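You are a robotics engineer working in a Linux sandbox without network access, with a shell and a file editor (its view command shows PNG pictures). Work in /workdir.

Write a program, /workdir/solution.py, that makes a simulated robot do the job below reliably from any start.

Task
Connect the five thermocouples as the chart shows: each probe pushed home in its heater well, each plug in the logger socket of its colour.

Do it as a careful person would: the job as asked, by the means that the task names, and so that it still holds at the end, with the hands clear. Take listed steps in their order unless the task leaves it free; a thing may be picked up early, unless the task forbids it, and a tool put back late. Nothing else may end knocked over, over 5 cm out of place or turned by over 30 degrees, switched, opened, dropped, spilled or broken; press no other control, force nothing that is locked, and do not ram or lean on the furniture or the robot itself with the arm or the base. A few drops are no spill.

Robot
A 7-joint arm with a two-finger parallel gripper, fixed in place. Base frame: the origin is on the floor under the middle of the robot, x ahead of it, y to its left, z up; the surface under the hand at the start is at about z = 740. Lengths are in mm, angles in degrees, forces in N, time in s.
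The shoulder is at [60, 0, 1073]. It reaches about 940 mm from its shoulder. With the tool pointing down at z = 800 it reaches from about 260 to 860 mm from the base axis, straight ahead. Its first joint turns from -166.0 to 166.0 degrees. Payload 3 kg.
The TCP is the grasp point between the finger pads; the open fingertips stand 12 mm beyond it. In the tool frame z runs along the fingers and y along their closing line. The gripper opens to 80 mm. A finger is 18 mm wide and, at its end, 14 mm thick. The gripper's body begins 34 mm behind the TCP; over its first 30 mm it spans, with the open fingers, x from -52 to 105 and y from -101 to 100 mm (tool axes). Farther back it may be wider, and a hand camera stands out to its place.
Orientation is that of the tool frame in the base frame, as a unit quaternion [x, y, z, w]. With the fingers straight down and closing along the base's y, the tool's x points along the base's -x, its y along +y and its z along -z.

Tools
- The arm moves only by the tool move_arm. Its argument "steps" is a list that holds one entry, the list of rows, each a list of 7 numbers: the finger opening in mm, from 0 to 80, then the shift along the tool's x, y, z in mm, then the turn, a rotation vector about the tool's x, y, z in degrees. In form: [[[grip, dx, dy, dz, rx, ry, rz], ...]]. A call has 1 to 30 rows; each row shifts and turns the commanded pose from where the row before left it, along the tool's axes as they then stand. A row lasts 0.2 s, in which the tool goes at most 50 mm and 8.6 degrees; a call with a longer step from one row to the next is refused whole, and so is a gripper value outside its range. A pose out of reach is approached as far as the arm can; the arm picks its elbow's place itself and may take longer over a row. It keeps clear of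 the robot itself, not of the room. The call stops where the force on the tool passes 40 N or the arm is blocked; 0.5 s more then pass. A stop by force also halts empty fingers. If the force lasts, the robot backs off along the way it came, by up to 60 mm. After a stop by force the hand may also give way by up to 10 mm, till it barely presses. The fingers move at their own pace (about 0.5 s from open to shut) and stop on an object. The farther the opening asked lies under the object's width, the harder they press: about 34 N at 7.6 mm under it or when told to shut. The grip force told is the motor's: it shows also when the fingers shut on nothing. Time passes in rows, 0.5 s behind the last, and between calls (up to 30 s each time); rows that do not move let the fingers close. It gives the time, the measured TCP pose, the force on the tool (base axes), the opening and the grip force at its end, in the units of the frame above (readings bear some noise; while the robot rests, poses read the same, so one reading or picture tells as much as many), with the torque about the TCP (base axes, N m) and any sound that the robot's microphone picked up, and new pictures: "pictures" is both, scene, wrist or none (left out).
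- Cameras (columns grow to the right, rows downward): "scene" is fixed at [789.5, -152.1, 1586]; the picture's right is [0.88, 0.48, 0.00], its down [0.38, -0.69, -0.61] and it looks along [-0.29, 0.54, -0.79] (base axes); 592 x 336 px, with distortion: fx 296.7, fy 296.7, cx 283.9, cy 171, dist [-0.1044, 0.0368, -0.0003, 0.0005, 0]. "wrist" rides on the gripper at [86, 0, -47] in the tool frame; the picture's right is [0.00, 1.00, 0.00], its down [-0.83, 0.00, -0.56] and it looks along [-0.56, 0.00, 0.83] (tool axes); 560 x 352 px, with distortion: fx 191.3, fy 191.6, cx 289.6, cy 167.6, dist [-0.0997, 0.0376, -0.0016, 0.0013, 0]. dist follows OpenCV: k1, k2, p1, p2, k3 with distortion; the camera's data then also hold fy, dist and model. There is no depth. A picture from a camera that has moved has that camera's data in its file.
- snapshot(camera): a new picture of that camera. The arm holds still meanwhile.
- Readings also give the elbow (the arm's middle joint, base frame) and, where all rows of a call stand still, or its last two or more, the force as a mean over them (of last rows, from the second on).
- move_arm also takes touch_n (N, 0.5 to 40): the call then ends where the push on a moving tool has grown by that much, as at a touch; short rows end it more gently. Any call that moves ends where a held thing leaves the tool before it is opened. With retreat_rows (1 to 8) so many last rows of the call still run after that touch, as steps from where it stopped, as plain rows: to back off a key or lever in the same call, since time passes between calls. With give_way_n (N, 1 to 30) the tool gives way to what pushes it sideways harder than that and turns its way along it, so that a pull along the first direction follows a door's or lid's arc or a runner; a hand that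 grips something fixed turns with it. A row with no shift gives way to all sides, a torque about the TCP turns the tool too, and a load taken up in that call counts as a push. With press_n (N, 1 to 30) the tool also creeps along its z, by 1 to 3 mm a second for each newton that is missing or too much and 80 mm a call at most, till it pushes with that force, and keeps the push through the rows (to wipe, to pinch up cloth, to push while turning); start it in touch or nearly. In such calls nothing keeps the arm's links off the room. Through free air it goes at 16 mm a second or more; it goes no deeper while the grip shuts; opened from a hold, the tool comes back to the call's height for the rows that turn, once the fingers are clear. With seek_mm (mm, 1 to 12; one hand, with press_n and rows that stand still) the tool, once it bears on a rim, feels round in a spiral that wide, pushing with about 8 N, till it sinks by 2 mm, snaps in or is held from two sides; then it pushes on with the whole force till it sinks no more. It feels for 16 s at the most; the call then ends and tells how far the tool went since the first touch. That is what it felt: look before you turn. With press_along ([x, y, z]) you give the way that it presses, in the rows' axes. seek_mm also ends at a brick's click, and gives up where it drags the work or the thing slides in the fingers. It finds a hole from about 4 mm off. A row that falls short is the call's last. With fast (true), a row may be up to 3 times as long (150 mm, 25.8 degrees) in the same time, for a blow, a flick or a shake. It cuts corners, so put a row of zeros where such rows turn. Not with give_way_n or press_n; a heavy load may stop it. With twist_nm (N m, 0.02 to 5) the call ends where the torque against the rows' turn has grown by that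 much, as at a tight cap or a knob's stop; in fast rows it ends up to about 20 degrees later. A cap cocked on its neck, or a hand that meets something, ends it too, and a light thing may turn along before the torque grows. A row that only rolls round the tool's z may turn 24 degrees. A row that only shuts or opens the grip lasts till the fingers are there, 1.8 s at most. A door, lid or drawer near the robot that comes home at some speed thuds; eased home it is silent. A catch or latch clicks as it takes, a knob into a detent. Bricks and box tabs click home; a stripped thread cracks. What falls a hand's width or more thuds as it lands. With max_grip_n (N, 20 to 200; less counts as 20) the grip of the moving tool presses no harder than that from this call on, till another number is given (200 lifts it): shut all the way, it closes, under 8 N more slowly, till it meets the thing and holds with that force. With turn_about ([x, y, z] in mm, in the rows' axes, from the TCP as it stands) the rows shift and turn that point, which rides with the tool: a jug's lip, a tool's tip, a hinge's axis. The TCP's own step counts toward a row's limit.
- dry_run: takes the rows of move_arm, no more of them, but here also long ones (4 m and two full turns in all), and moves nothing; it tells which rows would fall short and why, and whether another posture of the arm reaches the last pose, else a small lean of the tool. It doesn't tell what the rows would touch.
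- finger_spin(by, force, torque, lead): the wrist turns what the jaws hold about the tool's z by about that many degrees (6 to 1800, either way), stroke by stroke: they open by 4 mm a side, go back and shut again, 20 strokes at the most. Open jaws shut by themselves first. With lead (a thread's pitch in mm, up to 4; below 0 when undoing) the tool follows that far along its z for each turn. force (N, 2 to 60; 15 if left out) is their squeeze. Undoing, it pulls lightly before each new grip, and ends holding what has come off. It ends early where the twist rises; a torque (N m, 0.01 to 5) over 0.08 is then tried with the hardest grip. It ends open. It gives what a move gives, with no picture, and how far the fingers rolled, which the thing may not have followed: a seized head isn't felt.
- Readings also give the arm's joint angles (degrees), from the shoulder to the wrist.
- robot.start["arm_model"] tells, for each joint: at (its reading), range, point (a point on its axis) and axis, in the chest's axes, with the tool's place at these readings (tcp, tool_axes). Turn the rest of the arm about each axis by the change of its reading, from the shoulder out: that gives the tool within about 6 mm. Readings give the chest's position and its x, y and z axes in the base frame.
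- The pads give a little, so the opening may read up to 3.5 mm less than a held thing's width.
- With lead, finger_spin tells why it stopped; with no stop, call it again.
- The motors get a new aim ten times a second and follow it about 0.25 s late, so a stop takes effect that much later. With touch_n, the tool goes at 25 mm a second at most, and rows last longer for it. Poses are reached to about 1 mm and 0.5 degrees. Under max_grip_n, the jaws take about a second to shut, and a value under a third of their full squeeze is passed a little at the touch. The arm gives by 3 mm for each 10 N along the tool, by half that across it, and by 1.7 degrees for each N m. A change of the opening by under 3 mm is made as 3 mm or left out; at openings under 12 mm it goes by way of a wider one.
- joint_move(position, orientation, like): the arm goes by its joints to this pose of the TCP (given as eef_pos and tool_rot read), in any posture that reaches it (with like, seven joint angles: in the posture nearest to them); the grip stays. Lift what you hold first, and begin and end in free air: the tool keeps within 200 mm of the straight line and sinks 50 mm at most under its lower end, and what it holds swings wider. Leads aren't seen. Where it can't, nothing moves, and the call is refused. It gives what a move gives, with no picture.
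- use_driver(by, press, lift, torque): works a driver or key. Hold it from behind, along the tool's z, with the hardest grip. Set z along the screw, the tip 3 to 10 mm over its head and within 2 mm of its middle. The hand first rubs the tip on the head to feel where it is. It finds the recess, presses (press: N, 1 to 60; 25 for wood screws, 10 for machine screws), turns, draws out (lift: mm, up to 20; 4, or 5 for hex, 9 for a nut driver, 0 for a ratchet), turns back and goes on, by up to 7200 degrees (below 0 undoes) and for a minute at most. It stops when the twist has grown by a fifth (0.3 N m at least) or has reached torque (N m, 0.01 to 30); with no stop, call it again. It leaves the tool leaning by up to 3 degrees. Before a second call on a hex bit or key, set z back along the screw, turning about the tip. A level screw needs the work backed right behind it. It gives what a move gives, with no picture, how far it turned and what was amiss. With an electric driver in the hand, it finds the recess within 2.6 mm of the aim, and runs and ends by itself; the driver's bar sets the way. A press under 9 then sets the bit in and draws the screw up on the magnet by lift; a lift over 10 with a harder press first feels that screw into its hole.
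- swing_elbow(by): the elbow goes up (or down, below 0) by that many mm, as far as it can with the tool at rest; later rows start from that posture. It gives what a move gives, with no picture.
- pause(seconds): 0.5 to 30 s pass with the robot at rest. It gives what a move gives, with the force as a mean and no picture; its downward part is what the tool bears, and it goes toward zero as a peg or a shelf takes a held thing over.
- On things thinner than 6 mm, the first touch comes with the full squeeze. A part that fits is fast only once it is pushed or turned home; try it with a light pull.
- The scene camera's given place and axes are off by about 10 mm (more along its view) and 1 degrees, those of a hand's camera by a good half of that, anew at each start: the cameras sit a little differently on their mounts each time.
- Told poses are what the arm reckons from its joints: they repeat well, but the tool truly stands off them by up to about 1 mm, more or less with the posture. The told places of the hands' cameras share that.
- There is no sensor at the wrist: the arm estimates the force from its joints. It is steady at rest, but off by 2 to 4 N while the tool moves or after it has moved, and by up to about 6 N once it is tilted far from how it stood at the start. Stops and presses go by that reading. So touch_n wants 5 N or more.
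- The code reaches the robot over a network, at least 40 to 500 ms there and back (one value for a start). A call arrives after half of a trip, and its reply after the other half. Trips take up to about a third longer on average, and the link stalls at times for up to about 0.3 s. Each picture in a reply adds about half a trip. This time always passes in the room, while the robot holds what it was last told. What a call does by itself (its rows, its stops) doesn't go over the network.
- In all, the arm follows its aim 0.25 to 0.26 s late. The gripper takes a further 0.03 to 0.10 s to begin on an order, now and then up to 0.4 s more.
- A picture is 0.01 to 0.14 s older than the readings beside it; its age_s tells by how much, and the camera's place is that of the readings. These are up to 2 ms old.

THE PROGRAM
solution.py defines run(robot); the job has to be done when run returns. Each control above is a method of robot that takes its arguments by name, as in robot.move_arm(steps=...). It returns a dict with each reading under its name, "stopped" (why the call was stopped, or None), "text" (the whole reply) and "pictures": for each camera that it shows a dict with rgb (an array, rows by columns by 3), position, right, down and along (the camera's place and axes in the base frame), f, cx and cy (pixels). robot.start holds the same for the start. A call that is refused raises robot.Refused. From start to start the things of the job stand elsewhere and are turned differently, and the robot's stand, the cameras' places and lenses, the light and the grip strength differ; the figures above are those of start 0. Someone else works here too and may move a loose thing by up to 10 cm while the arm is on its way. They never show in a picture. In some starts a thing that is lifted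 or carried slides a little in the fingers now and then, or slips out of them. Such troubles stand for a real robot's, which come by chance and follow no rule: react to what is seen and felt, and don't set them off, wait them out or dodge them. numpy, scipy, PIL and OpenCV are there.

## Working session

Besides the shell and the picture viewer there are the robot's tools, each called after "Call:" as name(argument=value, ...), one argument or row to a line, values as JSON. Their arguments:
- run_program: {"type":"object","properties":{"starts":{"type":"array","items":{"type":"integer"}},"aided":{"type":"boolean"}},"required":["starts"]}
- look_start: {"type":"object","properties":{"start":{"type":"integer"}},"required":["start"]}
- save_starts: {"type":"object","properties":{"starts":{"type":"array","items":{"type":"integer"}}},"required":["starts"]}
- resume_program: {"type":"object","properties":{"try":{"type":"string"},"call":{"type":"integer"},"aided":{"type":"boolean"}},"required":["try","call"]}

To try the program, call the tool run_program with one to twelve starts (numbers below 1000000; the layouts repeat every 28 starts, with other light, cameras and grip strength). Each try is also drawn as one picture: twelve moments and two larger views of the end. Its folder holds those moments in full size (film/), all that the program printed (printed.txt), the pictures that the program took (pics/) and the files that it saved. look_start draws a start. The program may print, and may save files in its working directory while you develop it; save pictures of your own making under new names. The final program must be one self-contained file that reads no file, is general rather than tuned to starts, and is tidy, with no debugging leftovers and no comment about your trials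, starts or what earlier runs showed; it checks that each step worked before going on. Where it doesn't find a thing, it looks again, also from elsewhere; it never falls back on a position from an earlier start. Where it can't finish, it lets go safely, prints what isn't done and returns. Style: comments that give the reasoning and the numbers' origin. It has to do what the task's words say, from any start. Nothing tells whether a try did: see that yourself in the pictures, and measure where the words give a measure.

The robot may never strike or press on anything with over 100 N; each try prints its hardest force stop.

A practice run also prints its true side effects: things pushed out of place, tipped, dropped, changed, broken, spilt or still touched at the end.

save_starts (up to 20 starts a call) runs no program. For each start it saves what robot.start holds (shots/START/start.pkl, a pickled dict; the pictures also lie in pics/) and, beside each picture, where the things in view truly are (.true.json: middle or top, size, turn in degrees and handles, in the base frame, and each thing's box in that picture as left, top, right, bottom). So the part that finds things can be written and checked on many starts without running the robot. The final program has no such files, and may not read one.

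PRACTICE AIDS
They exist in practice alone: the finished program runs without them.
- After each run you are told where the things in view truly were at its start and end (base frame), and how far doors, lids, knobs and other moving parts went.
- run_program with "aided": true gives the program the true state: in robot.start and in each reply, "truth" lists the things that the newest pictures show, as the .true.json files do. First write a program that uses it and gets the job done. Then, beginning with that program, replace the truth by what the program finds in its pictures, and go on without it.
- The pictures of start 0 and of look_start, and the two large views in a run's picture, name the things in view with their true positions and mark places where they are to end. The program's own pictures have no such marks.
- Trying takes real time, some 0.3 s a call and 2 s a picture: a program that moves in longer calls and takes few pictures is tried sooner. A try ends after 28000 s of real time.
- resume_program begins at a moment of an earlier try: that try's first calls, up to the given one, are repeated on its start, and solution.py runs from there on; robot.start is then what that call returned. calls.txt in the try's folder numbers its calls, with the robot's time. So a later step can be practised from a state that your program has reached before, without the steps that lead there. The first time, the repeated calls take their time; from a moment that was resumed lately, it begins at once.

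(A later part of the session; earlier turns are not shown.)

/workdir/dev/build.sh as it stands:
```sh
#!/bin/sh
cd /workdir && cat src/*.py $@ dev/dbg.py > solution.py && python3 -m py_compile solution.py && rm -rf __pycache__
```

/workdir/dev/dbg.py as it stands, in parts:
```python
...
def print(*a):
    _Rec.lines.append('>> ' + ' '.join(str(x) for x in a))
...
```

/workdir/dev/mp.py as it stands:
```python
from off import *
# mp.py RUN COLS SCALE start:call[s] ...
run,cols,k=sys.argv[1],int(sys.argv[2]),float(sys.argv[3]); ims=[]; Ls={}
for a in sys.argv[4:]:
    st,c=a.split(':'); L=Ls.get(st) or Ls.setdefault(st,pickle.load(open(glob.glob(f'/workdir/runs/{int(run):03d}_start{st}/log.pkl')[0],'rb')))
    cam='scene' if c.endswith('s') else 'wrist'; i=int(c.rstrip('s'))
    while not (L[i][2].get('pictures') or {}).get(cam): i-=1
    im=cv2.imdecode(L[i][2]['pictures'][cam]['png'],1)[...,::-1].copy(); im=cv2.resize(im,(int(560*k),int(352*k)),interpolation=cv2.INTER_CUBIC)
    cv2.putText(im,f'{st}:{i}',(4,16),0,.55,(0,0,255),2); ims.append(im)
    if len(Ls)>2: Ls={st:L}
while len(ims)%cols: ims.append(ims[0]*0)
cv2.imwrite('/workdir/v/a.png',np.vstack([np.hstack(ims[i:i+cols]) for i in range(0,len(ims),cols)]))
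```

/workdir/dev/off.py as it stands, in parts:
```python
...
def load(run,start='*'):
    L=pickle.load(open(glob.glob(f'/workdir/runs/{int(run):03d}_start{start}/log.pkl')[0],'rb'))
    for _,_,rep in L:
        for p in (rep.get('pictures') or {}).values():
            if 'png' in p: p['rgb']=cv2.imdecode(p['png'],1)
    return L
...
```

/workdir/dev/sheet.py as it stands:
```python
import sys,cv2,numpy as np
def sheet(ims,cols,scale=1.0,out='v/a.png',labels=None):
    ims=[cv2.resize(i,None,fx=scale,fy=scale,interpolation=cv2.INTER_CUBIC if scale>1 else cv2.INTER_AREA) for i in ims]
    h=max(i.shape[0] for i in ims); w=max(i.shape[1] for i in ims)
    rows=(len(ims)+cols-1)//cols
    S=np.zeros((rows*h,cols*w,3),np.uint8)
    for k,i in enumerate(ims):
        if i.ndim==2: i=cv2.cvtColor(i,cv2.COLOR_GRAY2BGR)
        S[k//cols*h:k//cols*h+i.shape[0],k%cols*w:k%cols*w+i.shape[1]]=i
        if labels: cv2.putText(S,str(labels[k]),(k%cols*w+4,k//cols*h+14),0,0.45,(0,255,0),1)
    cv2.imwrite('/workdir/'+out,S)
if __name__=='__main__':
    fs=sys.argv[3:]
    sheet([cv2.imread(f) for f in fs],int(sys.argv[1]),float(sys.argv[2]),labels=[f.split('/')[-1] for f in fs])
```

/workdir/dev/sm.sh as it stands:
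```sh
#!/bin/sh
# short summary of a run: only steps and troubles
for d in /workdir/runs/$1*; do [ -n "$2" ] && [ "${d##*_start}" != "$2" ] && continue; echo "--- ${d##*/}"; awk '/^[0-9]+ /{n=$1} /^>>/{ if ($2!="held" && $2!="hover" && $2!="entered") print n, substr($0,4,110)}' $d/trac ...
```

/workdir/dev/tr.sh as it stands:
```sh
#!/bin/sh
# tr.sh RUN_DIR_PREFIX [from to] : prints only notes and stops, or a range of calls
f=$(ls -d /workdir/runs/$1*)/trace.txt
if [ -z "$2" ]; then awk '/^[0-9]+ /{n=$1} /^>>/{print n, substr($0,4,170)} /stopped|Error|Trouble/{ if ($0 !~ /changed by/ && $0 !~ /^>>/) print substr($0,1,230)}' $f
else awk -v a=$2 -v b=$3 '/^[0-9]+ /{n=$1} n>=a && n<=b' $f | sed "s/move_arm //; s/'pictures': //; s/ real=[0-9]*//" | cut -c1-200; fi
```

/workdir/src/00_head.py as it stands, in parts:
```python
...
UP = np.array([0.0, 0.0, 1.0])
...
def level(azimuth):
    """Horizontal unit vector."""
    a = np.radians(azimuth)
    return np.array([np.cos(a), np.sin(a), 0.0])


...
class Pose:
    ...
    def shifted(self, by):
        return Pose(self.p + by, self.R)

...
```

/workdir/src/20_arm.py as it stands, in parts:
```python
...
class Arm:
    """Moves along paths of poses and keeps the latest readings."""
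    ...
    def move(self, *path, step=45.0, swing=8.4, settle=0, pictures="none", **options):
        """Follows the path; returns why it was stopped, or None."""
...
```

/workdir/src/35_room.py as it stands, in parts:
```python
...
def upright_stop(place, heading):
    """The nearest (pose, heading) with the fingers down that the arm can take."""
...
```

View /workdir/v/a.png

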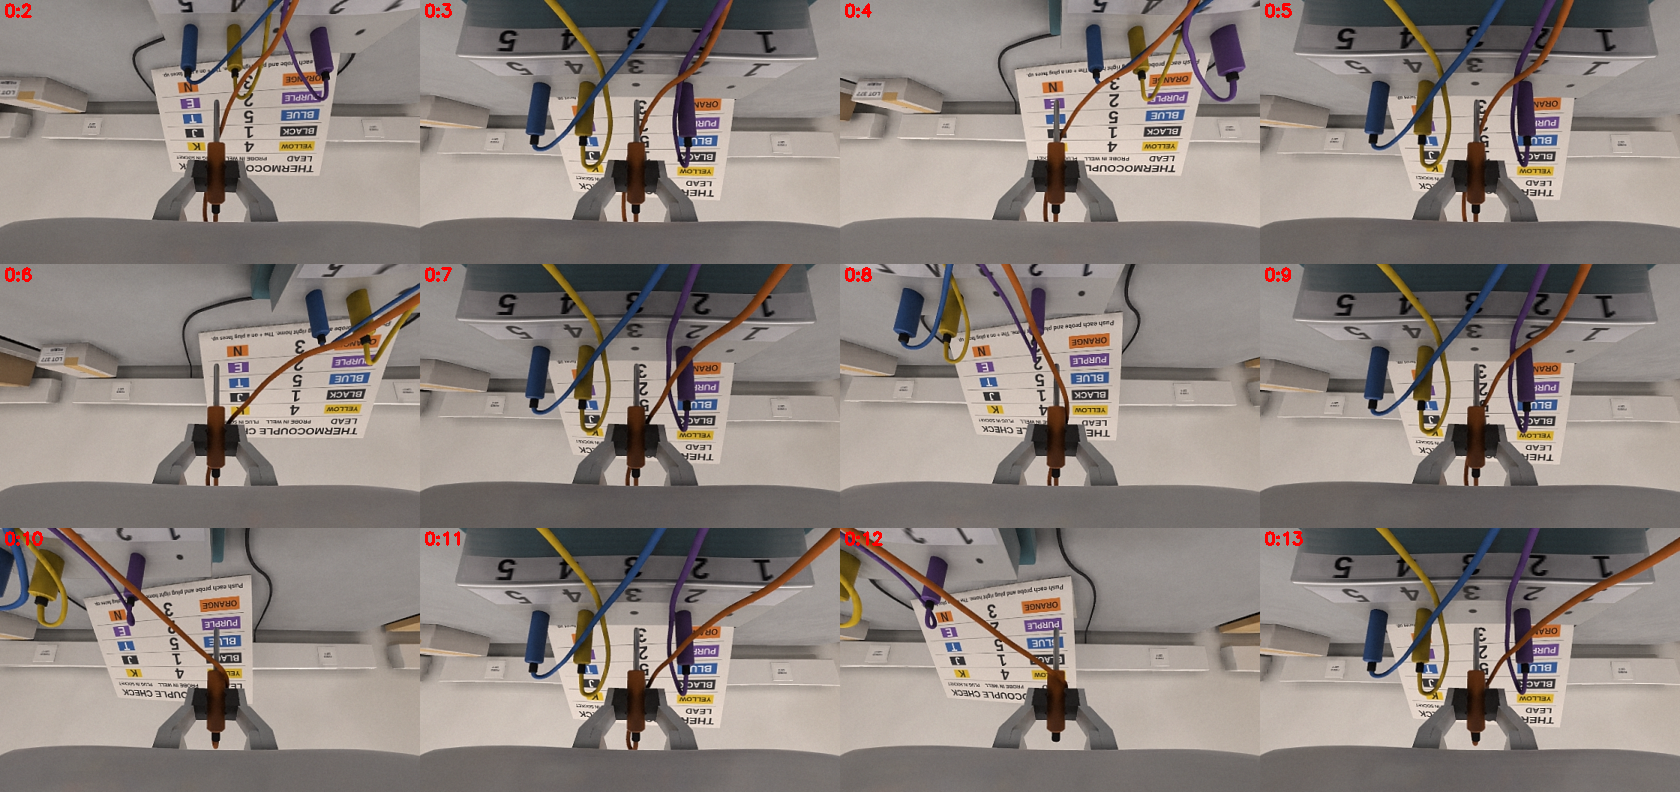

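```bash
cd /workdir/dev; python3 - <<'E'
from off import *
L=load(15,0)
for i in (11,14,22): print(i,np.sum(np.array(L[i][1]['steps'][0])[:,1:4],0).round(1),L[i][2]['text'][:700].replace('\n',' | '),'\n')
E
```

```text
11 [16.6  1.2 17.2] clock: 867.3 | eef_pos: [564.4, 461.9, 856.5] | tool_rot: [-0.496, 0.776, 0.205, 0.331] | wrist_force: [-2.2, -7.2, 24.0] | wrist_torque: [-0.16, -0.15, 0.44] | gripper_width: 12.8 | grasp_force: 34.0 | joint angles: [70.8, 38.6, -29.5, 108.6, 114.8, 27.5, -116.9] | elbow: [182.0, 226.0, 1275.1] | joints allow a turn about the tool's z of: [320.0, -130.0] | chest position: [-0.5, -0.7, 1073.0] | chest axes: [[1.0, 0.0, 0.0005], [0.0, 1.0, 0.0006], [-0.0005, -0.0006, 1.0]] 

14 [-17.9  -0.3 -17.4] clock: 873.3 | eef_pos: [564.1, 462.2, 863.7] | tool_rot: [-0.5, 0.779, 0.2, 0.32] | wrist_force: [2.6, -2.7, -8.3] | wrist_torque: [-0.37, -0.04, 0.3] | gripper_width: 12.8 | grasp_force: 34.5 | joint angles: [70.7, 37.5, -29.1, 109.0, 110.5, 26.4, -113.5] | elbow: [180.1, 222.0, 1280.0] | joints allow a turn about the tool's z of: [240.0, -130.0] | chest position: [0.3, 0.0, 1073.0] | chest axes: [[1.0, 0.0, -0.0002], [0.0, 1.0, 0.0], [0.0002, 0.0, 1.0]] 

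22 [-17.8  -0.  -17.6] clock: 895.9 | eef_pos: [560.5, 466.0, 864.8] | tool_rot: [-0.204, 0.904, 0.081, 0.368] | wrist_force: [0.5, -7.3, -12.9] | wrist_torque: [-0.32, 0.02, 0.1] | gripper_width: 12.8 | grasp_force: 34.2 | joint angles: [86.0, 49.2, -36.4, 101.3, 114.9, -2.4, -72.3] | elbow: [129.0, 277.9, 1229.0] | joints allow a turn about the tool's z of: [250.0, -170.0] | chest position: [0.2, -0.1, 1073.0] | chest axes: [[1.0, 0.0, -0.0002], [0.0, 1.0, 0.0], [0.0002, 0.0, 1.0]] 
```

```bash
cd /workdir/dev; ./tr.sh 014_start9 243 250 | cut -c1-140; grep -h -A12 '>> shift' ../runs/01[34]_start*/trace.txt >/dev/null; for r in 013 014; do ./sm.sh $r | grep -B1 -A1 ' shift ' | grep -v '^--$' | awk '{ if ($2=="shift") {printf "%s | %s -> ", prev, $0; getline; print $0}; prev=$0}' | sed 's/ free[^|]*|/ |/; s/ free.*//; s/== //g' ; done; python3 mp.py 14 3 1 9:238 9:247 9:255 6:249 6:261 6:266
```

```text
243 n=14 {'both'} t=686.4 p=[746.6, 266.5, 808.1] F=[-0.8, -0.4, -0.1] w=24.1 q=[21, 52, 0, 77, 0, 49, 25]  
>> hover 0.81 [0.  0.1 0. ] -0.0
244 n=3 {} t=687.8 p=[746.9, 265.2, 769.6] F=[-0.9, 0.5, -0.7] w=24.1 q=[21, 57, 0, 75, 0, 47, 25]  
245 n=7 {'touch_n': 9} t=689.8 p=[747.1, 266.4, 752.7] F=[-0.3, -0.8, 0.2] w=24.1 q=[21, 59, 0, 74, 0, 46, 25]  
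246 n=1 {} t=690.8 p=[746.5, 266.4, 752.5] F=[-0.7, -0.6, 0.0] w=12.6 q=[21, 59, 0, 74, 0, 46, 25]  
247 n=7 {'both'} t=692.8 p=[745.9, 267.1, 807.0] F=[-0.2, -0.7, -0.3] w=12.6 q=[21, 52, 0, 77, 0, 49, 26]  
>> held T[ 0  1 -1] y-95.0 t90
248 n=14 {} t=696.3 p=[550.3, 181.5, 784.3] F=[-1.7, -0.5, -0.7] w=12.6 q=[15, 26, 4, 131, -5, 21, 0]  
249 n=1 {} t=697.1 p=[549.8, 181.4, 769.9] F=[-1.4, -0.1, -0.8] w=12.6 q=[15, 29, 4, 131, -5, 19, -1]  
250 n=7 {'touch_n': 9} t=699.1 p=[550.0, 181.9, 753.3] F=[-1.1, 0.1, -1.8] w=12.6 q=[15, 31, 3, 130, -6, 18, 0]  
53 black probe [-19 236 6] -4 0.82 T[0 -2 1] t90 | 57 shift [-80 160 7] 0.0 -> 66 black probe: the fingers came down on something
118 purple probe [104 -222 6] -38 0.93 T[0 -1 1] t90 | 122 shift [120 -280 7] 0.0 -> 135 purple probe [120 -279 7] -37 0.93 T[0 -2 1] t90
206 yellow probe [6 -254 9] -62 0.92 T[1 0 -2] t90 | 210 shift [-100 -240 7] 0.0 -> 225 yellow probe [-98 -241 7] -65 0.92 T[1 0 0] t90
37 black probe [-21 208 5] 4 0.9 T[0 0 2] t90 | 41 shift [-60 180 7] 0.0 -> 54 black probe [-62 179 6] 7 0.88 T[0 0 1] t90
75 black probe [40 207 6] -54 0.88 T[0 1 1] t90 | 79 shift [-40 200 7] 0.0 -> 92 black probe [-41 199 5] -54 0.9 T[0 1 2] t90
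164 orange probe [80 217 8] 52 0.91 T[-1 -1 -1] t90 | 168 shift [-60 240 7] -15.0 -> 181 orange probe [-61 238 8] 62 0.91 T[0 -1 -1] t90
181 orange probe [-61 238 8] 62 0.91 T[0 -1 -1] t90 | 185 shift [-120 240 7] 0.0 -> 198 orange probe [-118 236 8] 74 0.9 T[-1 0 -1] t90
198 orange probe [-118 236 8] 74 0.9 T[-1 0 -1] t90 | 202 shift [-80 260 7] 30.0 -> 217 orange probe [-80 260 7] 104 0.9 T[0 0 0] t90
277 yellow probe [-11 -258 9] -65 0.9 T[1 1 -2] t90 | 281 shift [-80 -260 7] -15.0 -> 294 yellow probe [-80 -262 8] -80 0.9 T[1 0 -1] t90
294 yellow probe [-80 -262 8] -80 0.9 T[1 0 -1] t90 | 298 shift [-120 -260 7] 0.0 -> 313 yellow probe [-120 -260 8] -80 0.9 T[1 0 -1] t90
313 yellow probe [-120 -260 8] -80 0.9 T[1 0 -1] t90 | 317 shift [-80 -260 7] 0.0 -> 330 yellow probe [-79 -259 9] -79 0.9 T[1 1 -2] t90
330 yellow probe [-79 -259 9] -79 0.9 T[1 1 -2] t90 | 334 shift [-120 -260 7] 0.0 -> 347 yellow probe [-119 -260 8] -80 0.9 T[1 0 -1] t90
347 yellow probe [-119 -260 8] -80 0.9 T[1 0 -1] t90 | 351 shift [-80 -260 7] 0.0 -> 364 blue plug [2 397 6] -1 0.85 T[0 -1 0] t90
49 black probe [45 216 6] -2 0.87 T[0 0 1] t90 | 51 shift [-0 220 7] -15.0 -> 64 black probe [4 215 6] 7 0.89 T[0 0 1] t90
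83 black probe [29 243 6] -28 0.81 T[0 1 1] t90 | 87 shift [-40 220 7] 15.0 -> 100 black probe [-39 222 5] -13 0.89 T[1 0 2] t90
97 purple probe [56 -221 6] -1 0.92 T[-1 0 1] t90 | 100 shift [-20 -200 7] 0.0 -> 115 purple probe [-18 -200 6] -3 0.93 T[0 0 1] t90
53 black probe [67 241 4] -16 0.8 T[0 1 3] t90 | 57 shift [-40 200 7] -15.0 -> 70 black probe [-41 198 5] -37 0.89 T[0 1 2] t89
273 orange probe [84 230 12] 66 0.9 T[2 -1 -4] t82 | 277 shift [-80 260 7] 0.0 -> 290 orange probe [-74 249 6] 100 0.89 T[1 -1 1] t90
334 yellow probe [54 -227 9] -106 0.89 T[0 2 -2] t90 | 338 shift [80 -300 7] 0.0 -> 351 yellow probe [88 -299 8] -118 0.88 T[-1 1 -1] t90
351 yellow probe [88 -299 8] -118 0.88 T[-1 1 -1] t90 | 355 shift [140 -300 7] 15.0 -> 368 yellow probe [136 -300 8] -103 0.88 T[-1 3 -1] t90
368 yellow probe [136 -300 8] -103 0.88 T[-1 3 -1] t90 | 372 shift [100 -300 7] 0.0 -> 385 yellow probe [98 -301 8] -103 0.88 T[0 2 -1] t90
385 yellow probe [98 -301 8] -103 0.88 T[0 2 -1] t90 | 389 shift [140 -300 7] 0.0 -> 402 yellow probe [136 -300 8] -104 0.88 T[-1 2 -1] t90
402 yellow probe [136 -300 8] -104 0.88 T[-1 2 -1] t90 | 406 shift [100 -300 7] 0.0 -> 419 blue plug [251 308 6] -11 0.84 T[0 1 0] t90
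128 purple probe [46 -250 6] -61 0.9 T[0 -3 1] t90 | 132 shift [80 -300 7] -45.0 -> 145 purple probe [81 -297 7] -82 0.9 T[2 -1 0] t90
180 orange probe [6 245 8] 59 0.9 T[-2 0 -1] t90 | 184 shift [-100 240 7] 0.0 -> 197 orange probe [-96 241 7] 81 0.9 T[-1 0 0] t90
197 orange probe [-96 241 7] 81 0.9 T[-1 0 0] t90 | 201 shift [-60 260 7] 30.0 -> 216 orange probe [-59 259 7] 99 0.91 T[0 1 0] t90
286 yellow probe [-14 -262 9] -66 0.9 T[0 -1 -2] t90 | 290 shift [-80 -260 7] -15.0 -> 305 yellow probe [-78 -259 8] -79 0.91 T[1 -1 -1] t90
305 yellow probe [-78 -259 8] -79 0.91 T[1 -1 -1] t90 | 309 shift [-120 -260 7] 0.0 -> 322 yellow probe [-120 -258 8] -79 0.91 T[1 -1 -1] t90
322 yellow probe [-120 -258 8] -79 0.91 T[1 -1 -1] t90 | 326 shift [-80 -260 7] 0.0 -> 339 yellow probe [-78 -259 8] -78 0.9 T[1 -1 -1] t90
339 yellow probe [-78 -259 8] -78 0.9 T[1 -1 -1] t90 | 343 shift [-120 -240 7] 0.0 -> 356 yellow probe [-120 -240 8] -78 0.91 T[1 0 -1] t90
356 yellow probe [-120 -240 8] -78 0.91 T[1 0 -1] t90 | 360 shift [-80 -260 7] -15.0 -> 388 blue plug: it is nowhere to be seen
464 blue probe [-84 113 8] 160 0.89 T[2 1 0] t84 | 468 shift [-120 220 7] -15.0 -> 481 blue probe [-119 221 9] 145 0.89 T[1 1 0] t84
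98 purple probe [31 -237 6] -8 0.89 T[0 1 2] t90 | 102 shift [-40 -200 7] 0.0 -> 115 purple probe [-41 -199 6] -9 0.89 T[0 0 2] t90
188 orange probe [94 235 9] 51 0.88 T[1 -1 -1] t90 | 192 shift [-60 240 7] -15.0 -> 205 orange probe [-59 238 9] 51 0.88 T[1 -1 -1] t90
205 orange probe [-59 238 9] 51 0.88 T[1 -1 -1] t90 | 209 shift [-120 220 7] 0.0 -> 222 orange probe [-120 220 9] 57 0.88 T[1 -1 -2] t90
222 orange probe [-120 220 9] 57 0.88 T[1 -1 -2] t90 | 226 shift [-80 220 7] -15.0 -> 239 orange probe [-79 218 8] 53 0.88 T[1 -1 -1] t90
275 yellow probe [109 -217 7] -49 0.88 T[0 1 0] t90 | 279 shift [-100 -240 7] 0.0 -> 292 yellow probe [-101 -237 8] -75 0.88 T[0 1 -1] t90
292 yellow probe [-101 -237 8] -75 0.88 T[0 1 -1] t90 | 296 shift [-100 -120 7] 60.0 -> 309 yellow probe [-99 -118 8] -32 0.88 T[1 1 -1] t90
299 orange probe [-126 232 11] 41 0.91 | 301 shift [-120 120 7] 0.0 -> 314 orange probe [-124 120 7] 43 0.92
179 yellow probe [-79 -217 7] -69 0.89 | 183 shift [-120 -140 7] 45.0 -> 197 yellow probe [-124 -145 7] -29 0.9
215 orange probe [69 242 7] 41 0.9 | 219 shift [-80 260 7] 30.0 -> 232 orange probe [-79 259 7] 73 0.9
355 yellow probe [-77 -203 7] -58 0.91 | 359 shift [-120 -140 7] 45.0 -> 372 yellow probe [-124 -144 7] -20 0.92
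415 orange probe [-37 200 7] 80 0.92 | 419 shift [-80 260 7] 0.0 -> 432 orange probe [-79 253 7] 106 0.92
242 blue probe [-98 320 7] 70 0.9 | 246 shift [-60 360 7] 0.0 -> 259 black probe [-51 233 7] 6 0.89
298 yellow probe [-42 -289 7] -44 0.89 | 302 shift [-120 -120 7] 15.0 -> 315 yellow probe [-119 -120 7] -30 0.91
218 blue probe [-68 196 7] 45 0.88 | 222 shift [-100 240 7] 0.0 -> 235 blue probe [-100 240 7] 46 0.93
283 orange probe [18 250 7] 61 0.93 | 287 shift [-100 240 7] 0.0 -> 302 orange probe [-100 239 7] 62 0.92
204 yellow probe [15 -272 7] -46 0.9 | 208 shift [-100 -240 7] 0.0 -> 221 yellow probe [-99 -238 7] -59 0.91
239 purple probe [-34 -203 7] -38 0.9 | 243 shift [-60 -240 7] 15.0 -> 256 purple probe [-64 -238 7] -27 0.91
331 orange probe [-18 164 7] 70 0.91 | 335 shift [-80 260 7] 0.0 -> 348 orange probe [-74 257 7] 111 0.9
229 yellow probe [18 -263 7] -41 0.9 | 233 shift [-100 -240 7] -15.0 -> 248 yellow probe [-98 -240 7] -60 0.91
268 purple probe [-39 -195 7] -38 0.9 | 272 shift [-60 -240 7] 15.0 -> 285 purple probe [-59 -238 7] -25 0.9
137 blue probe [-1 328 7] 55 0.91 | 141 shift [60 340 7] 0.0 -> 154 blue probe [60 338 7] 55 0.92
178 yellow probe [-15 -283 7] -53 0.91 | 182 shift [-100 -240 7] 0.0 -> 198 black probe [213 -121 16] 112 0.52
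239 orange probe [-45 255 11] 56 0.89 | 243 shift [-60 180 7] -60.0 -> 256 orange probe [-57 176 7] 31 0.91
256 orange probe [-57 176 7] 31 0.91 | 260 shift [-120 120 7] 0.0 -> 268 orange probe: the fingers did not get all the way down
299 purple probe [-43 -214 7] -33 0.91 | 303 shift [-80 -240 7] 0.0 -> 316 purple probe [-79 -242 7] -34 0.91
336 orange probe [-31 165 7] 75 0.92 | 340 shift [-120 240 7] 0.0 -> 353 orange probe [-115 237 7] 117 0.9
249 orange probe [99 239 7] 40 0.91 | 253 shift [-80 260 7] 30.0 -> 266 orange probe [-73 259 7] 85 0.91
238 purple probe [-47 -228 7] -47 0.84 | 242 shift [-120 -220 7] 0.0 -> 255 purple probe [-123 -221 7] -49 0.88
381 yellow probe [-19 -278 7] -59 0.9 | 385 shift [-100 -260 7] -15.0 -> 398 yellow probe [-98 -258 7] -75 0.9
440 purple probe [9 -248 7] -39 0.9 | 444 shift [-0 -300 7] 0.0 -> 457 purple probe [0 -298 7] -39 0.89
203 orange probe [101 235 7] 51 0.88 | 207 shift [-80 260 7] 15.0 -> 220 orange probe [-80 259 7] 68 0.88
238 yellow probe [118 -220 7] -50 0.88 | 242 shift [-80 -140 7] 30.0 -> 255 yellow probe [-79 -140 7] -54 0.87
```

View /workdir/v/a.png

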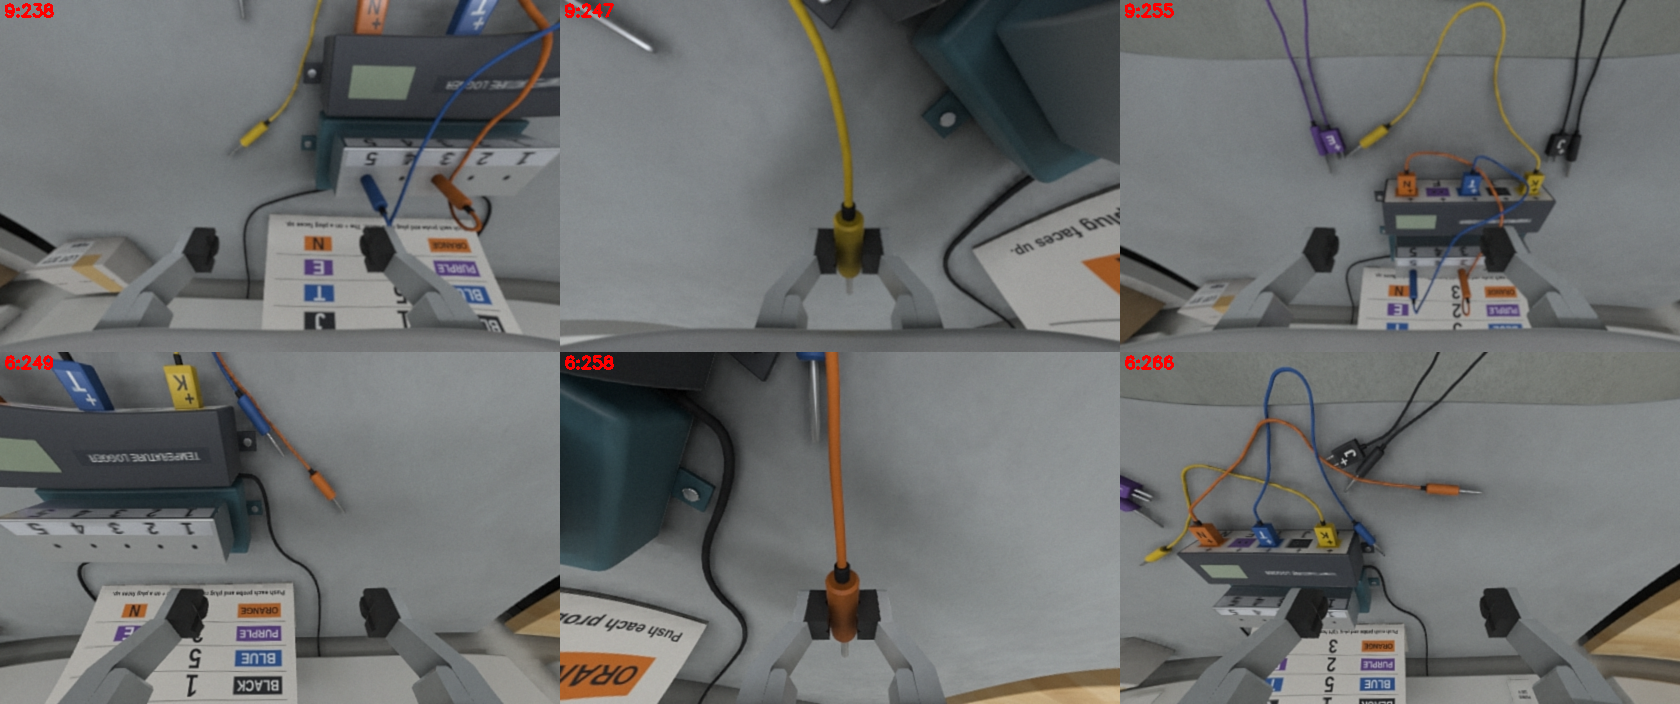

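```bash
cd /workdir/dev; cat > x1.py <<'E'

def run(robot):
    arm = Arm(robot); arm.grip = 0.0
    arm.move(settle=1, pictures="both")
    P0 = arm.pose; U, V = level(45), level(135); O = np.array([474., 376, 740])
    def S(u, v, z, h): return upright_stop(O + u * U + v * V + z * UP, 45 + h)
    B = (P0.shifted(-50 * U + 6 * UP), 45)
    home = [S(-100, 120, 170, -108), S(-124, 120, 70, -108)]
    def go(*p): arm.move(*p, step=20, settle=2, pictures="both")
    go(B, S(80, 0, 170, 0), *home)
    for path in ([S(-160, 40, 130, -108), S(-150, -94, 250, -108), S(-100, -94, 270, 0), S(80, 0, 230, 0)],
                 [S(-160, 40, 130, -108), S(-150, -150, 250, -108), S(0, -150, 270, -108), S(80, 0, 250, -108), S(80, 0, 250, 0)]):
        go(*path[:2]); go(*path[2:]); go(B, (P0, 45))
        go(B, *path[::-1], home[1])
E
./build.sh dev/x1.py
```

```text
(no output)
```

Call:
resume_program(
  try="014_start0",
  call=324,
  aided=true,
)

```text
start 0: the program ran to its end; ended at 905 s after 17 calls; force stops 0; side effects: tc orange probe is still touched; picture: runs/017_start0/film.png
truly, at the start (base frame, mm): yellow thermocouple lead middle [704.0, 56.0, 742.0]; thermocouple plug middle [730.0, 189.0, 746.0], turned -20.0 degrees; thermocouple probe middle [773.0, 179.0, 747.0], turned -20.0 degrees; black thermocouple lead middle [280.0, 407.0, 742.0]; thermocouple plug middle [349.0, 525.0, 746.0], turned -21.0 degrees; thermocouple probe middle [310.0, 546.0, 747.0], turned -21.0 degrees; blue thermocouple lead middle [120.0, 615.0, 742.0]; thermocouple plug middle [231.0, 693.0, 746.0], turned -46.0 degrees; thermocouple probe middle [204.0, 728.0, 747.0], turned -46.0 degrees; purple thermocouple lead middle [586.0, 265.0, 742.0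]; thermocouple plug middle [706.0, 335.0, 746.0], turned -83.0 degrees; thermocouple probe middle [716.0, 292.0, 747.0], turned -83.0 degrees; orange thermocouple lead middle [155.0, 481.0, 742.0]; thermocouple plug middle [254.0, 575.0, 746.0], turned -37.0 degrees; thermocouple probe middle [222.0, 605.0, 747.0], turned -37.0 degrees
truly, at the end (base frame, mm): yellow thermocouple lead middle [495.0, 385.0, 813.0]; thermocouple plug middle [396.0, 430.0, 776.0], turned -43.0 degrees; thermocouple probe middle [597.0, 439.0, 837.0], turned 131.0 degrees; black thermocouple lead middle [171.0, 411.0, 735.0]; thermocouple plug middle [271.0, 452.0, 746.0], turned -39.0 degrees; thermocouple probe middle [291.0, 518.0, 747.0], turned -47.0 degrees; blue thermocouple lead middle [477.0, 414.0, 813.0]; thermocouple plug middle [462.0, 364.0, 776.0], turned -46.0 degrees; thermocouple probe middle [627.0, 410.0, 837.0], turned 137.0 degrees; purple thermocouple lead middle [486.0, 386.0, 818.0]; thermocouple plug middle [496.0, 331.0, 776.0], turned -45.0 degrees; thermocouple probe middle [538.0, 499.0, 837.0], turned 74.0 degrees; orange thermocouple lead middle [368.0, 272.0, 768.0]; thermocouple plug middle [529.0, 298.0, 776.0], turned -45.0 degrees; thermocouple probe middle [297.0, 379.0, 789.0], turned 60.0 degrees
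 real 171
```

```bash
cd /workdir/dev; ./tr.sh 017_start0 0 40 | cut -c1-170; python3 mp.py 17 4 0.75 $(awk '/both/{printf "0:%s 0:%ss ",$1,$1}' ../runs/017_start0/trace.txt)
```

```text
1 n=1 {'both'} t=838.4 p=[561.3, 464.6, 905.1] F=[0.0, 1.0, -0.5] w=12.8 q=[22, 34, 28, 119, 36, -21, -45]  
2 n=30 {} t=845.2 p=[300.5, 372.1, 809.3] F=[0.4, 1.8, 0.8] w=12.8 q=[100, 19, -37, 145, 35, 21, 82]  
3 n=2 {'both'} t=846.2 p=[300.0, 373.1, 809.3] F=[0.3, 1.7, 0.6] w=12.8 q=[100, 19, -37, 145, 35, 21, 82]  
4 n=18 {'both'} t=850.4 p=[434.9, 204.3, 990.6] F=[-0.1, 2.4, -0.8] w=12.8 q=[79, -21, -50, 146, -22, 50, 108]  
5 n=28 {'both'} t=856.7 p=[531.6, 433.3, 971.2] F=[-0.8, 1.1, -0.7] w=12.8 q=[163, -51, -105, 100, -53, 71, 28]  
6 n=12 {'both'} t=859.7 p=[560.6, 464.1, 905.2] F=[2.2, 2.5, 0.4] w=12.8 q=[158, -60, -113, 112, -119, 29, 72]  
7 n=20 {} t=864.4 p=[474.5, 256.5, 1006.2] F=[-1.2, 0.6, -1.0] w=12.8 q=[120, -49, -79, 131, -52, 70, 24]  
8 n=20 {} t=869.0 p=[392.0, 239.1, 941.9] F=[-1.0, 0.8, -1.1] w=12.8 q=[85, -17, -51, 152, -21, 40, 113]  
9 n=14 {'both'} t=872.4 p=[300.9, 373.3, 809.3] F=[-0.3, 1.4, -0.4] w=12.8 q=[95, 18, -32, 146, 28, 20, 87]  
10 n=20 {'both'} t=877.0 p=[474.3, 163.0, 989.2] F=[1.3, 0.2, -0.2] w=12.8 q=[80, -21, -59, 143, -23, 49, 101]  
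11 n=30 {} t=883.7 p=[531.0, 432.8, 989.0] F=[-0.5, 1.1, -1.1] w=12.8 q=[76, 24, -37, 103, 17, 58, 0]  
12 n=4 {'both'} t=885.0 p=[530.9, 432.9, 988.9] F=[-0.2, 1.6, -0.2] w=12.8 q=[73, 24, -34, 103, 15, 57, -12]  
13 n=12 {'both'} t=888.8 p=[560.6, 464.8, 906.3] F=[2.0, 0.6, -0.3] w=12.8 q=[14, 38, 41, 115, 52, -24, -65]  
14 n=20 {} t=894.3 p=[530.8, 433.2, 989.1] F=[0.1, 1.1, 1.2] w=12.8 q=[67, 22, -27, 103, 11, 57, 62]  
15 n=20 {} t=898.9 p=[499.4, 190.9, 994.5] F=[0.5, 1.7, -0.8] w=12.8 q=[64, -7, -40, 137, -6, 48, 91]  
16 n=20 {} t=903.5 p=[301.6, 374.1, 808.7] F=[-0.9, 1.0, 2.3] w=12.8 q=[79, 16, -19, 146, 17, 18, 95]  
17 n=2 {'both'} t=904.5 p=[301.7, 374.1, 808.5] F=[-1.3, 0.5, 2.0] w=12.8 q=[79, 16, -19, 146, 17, 18, 95]  
```

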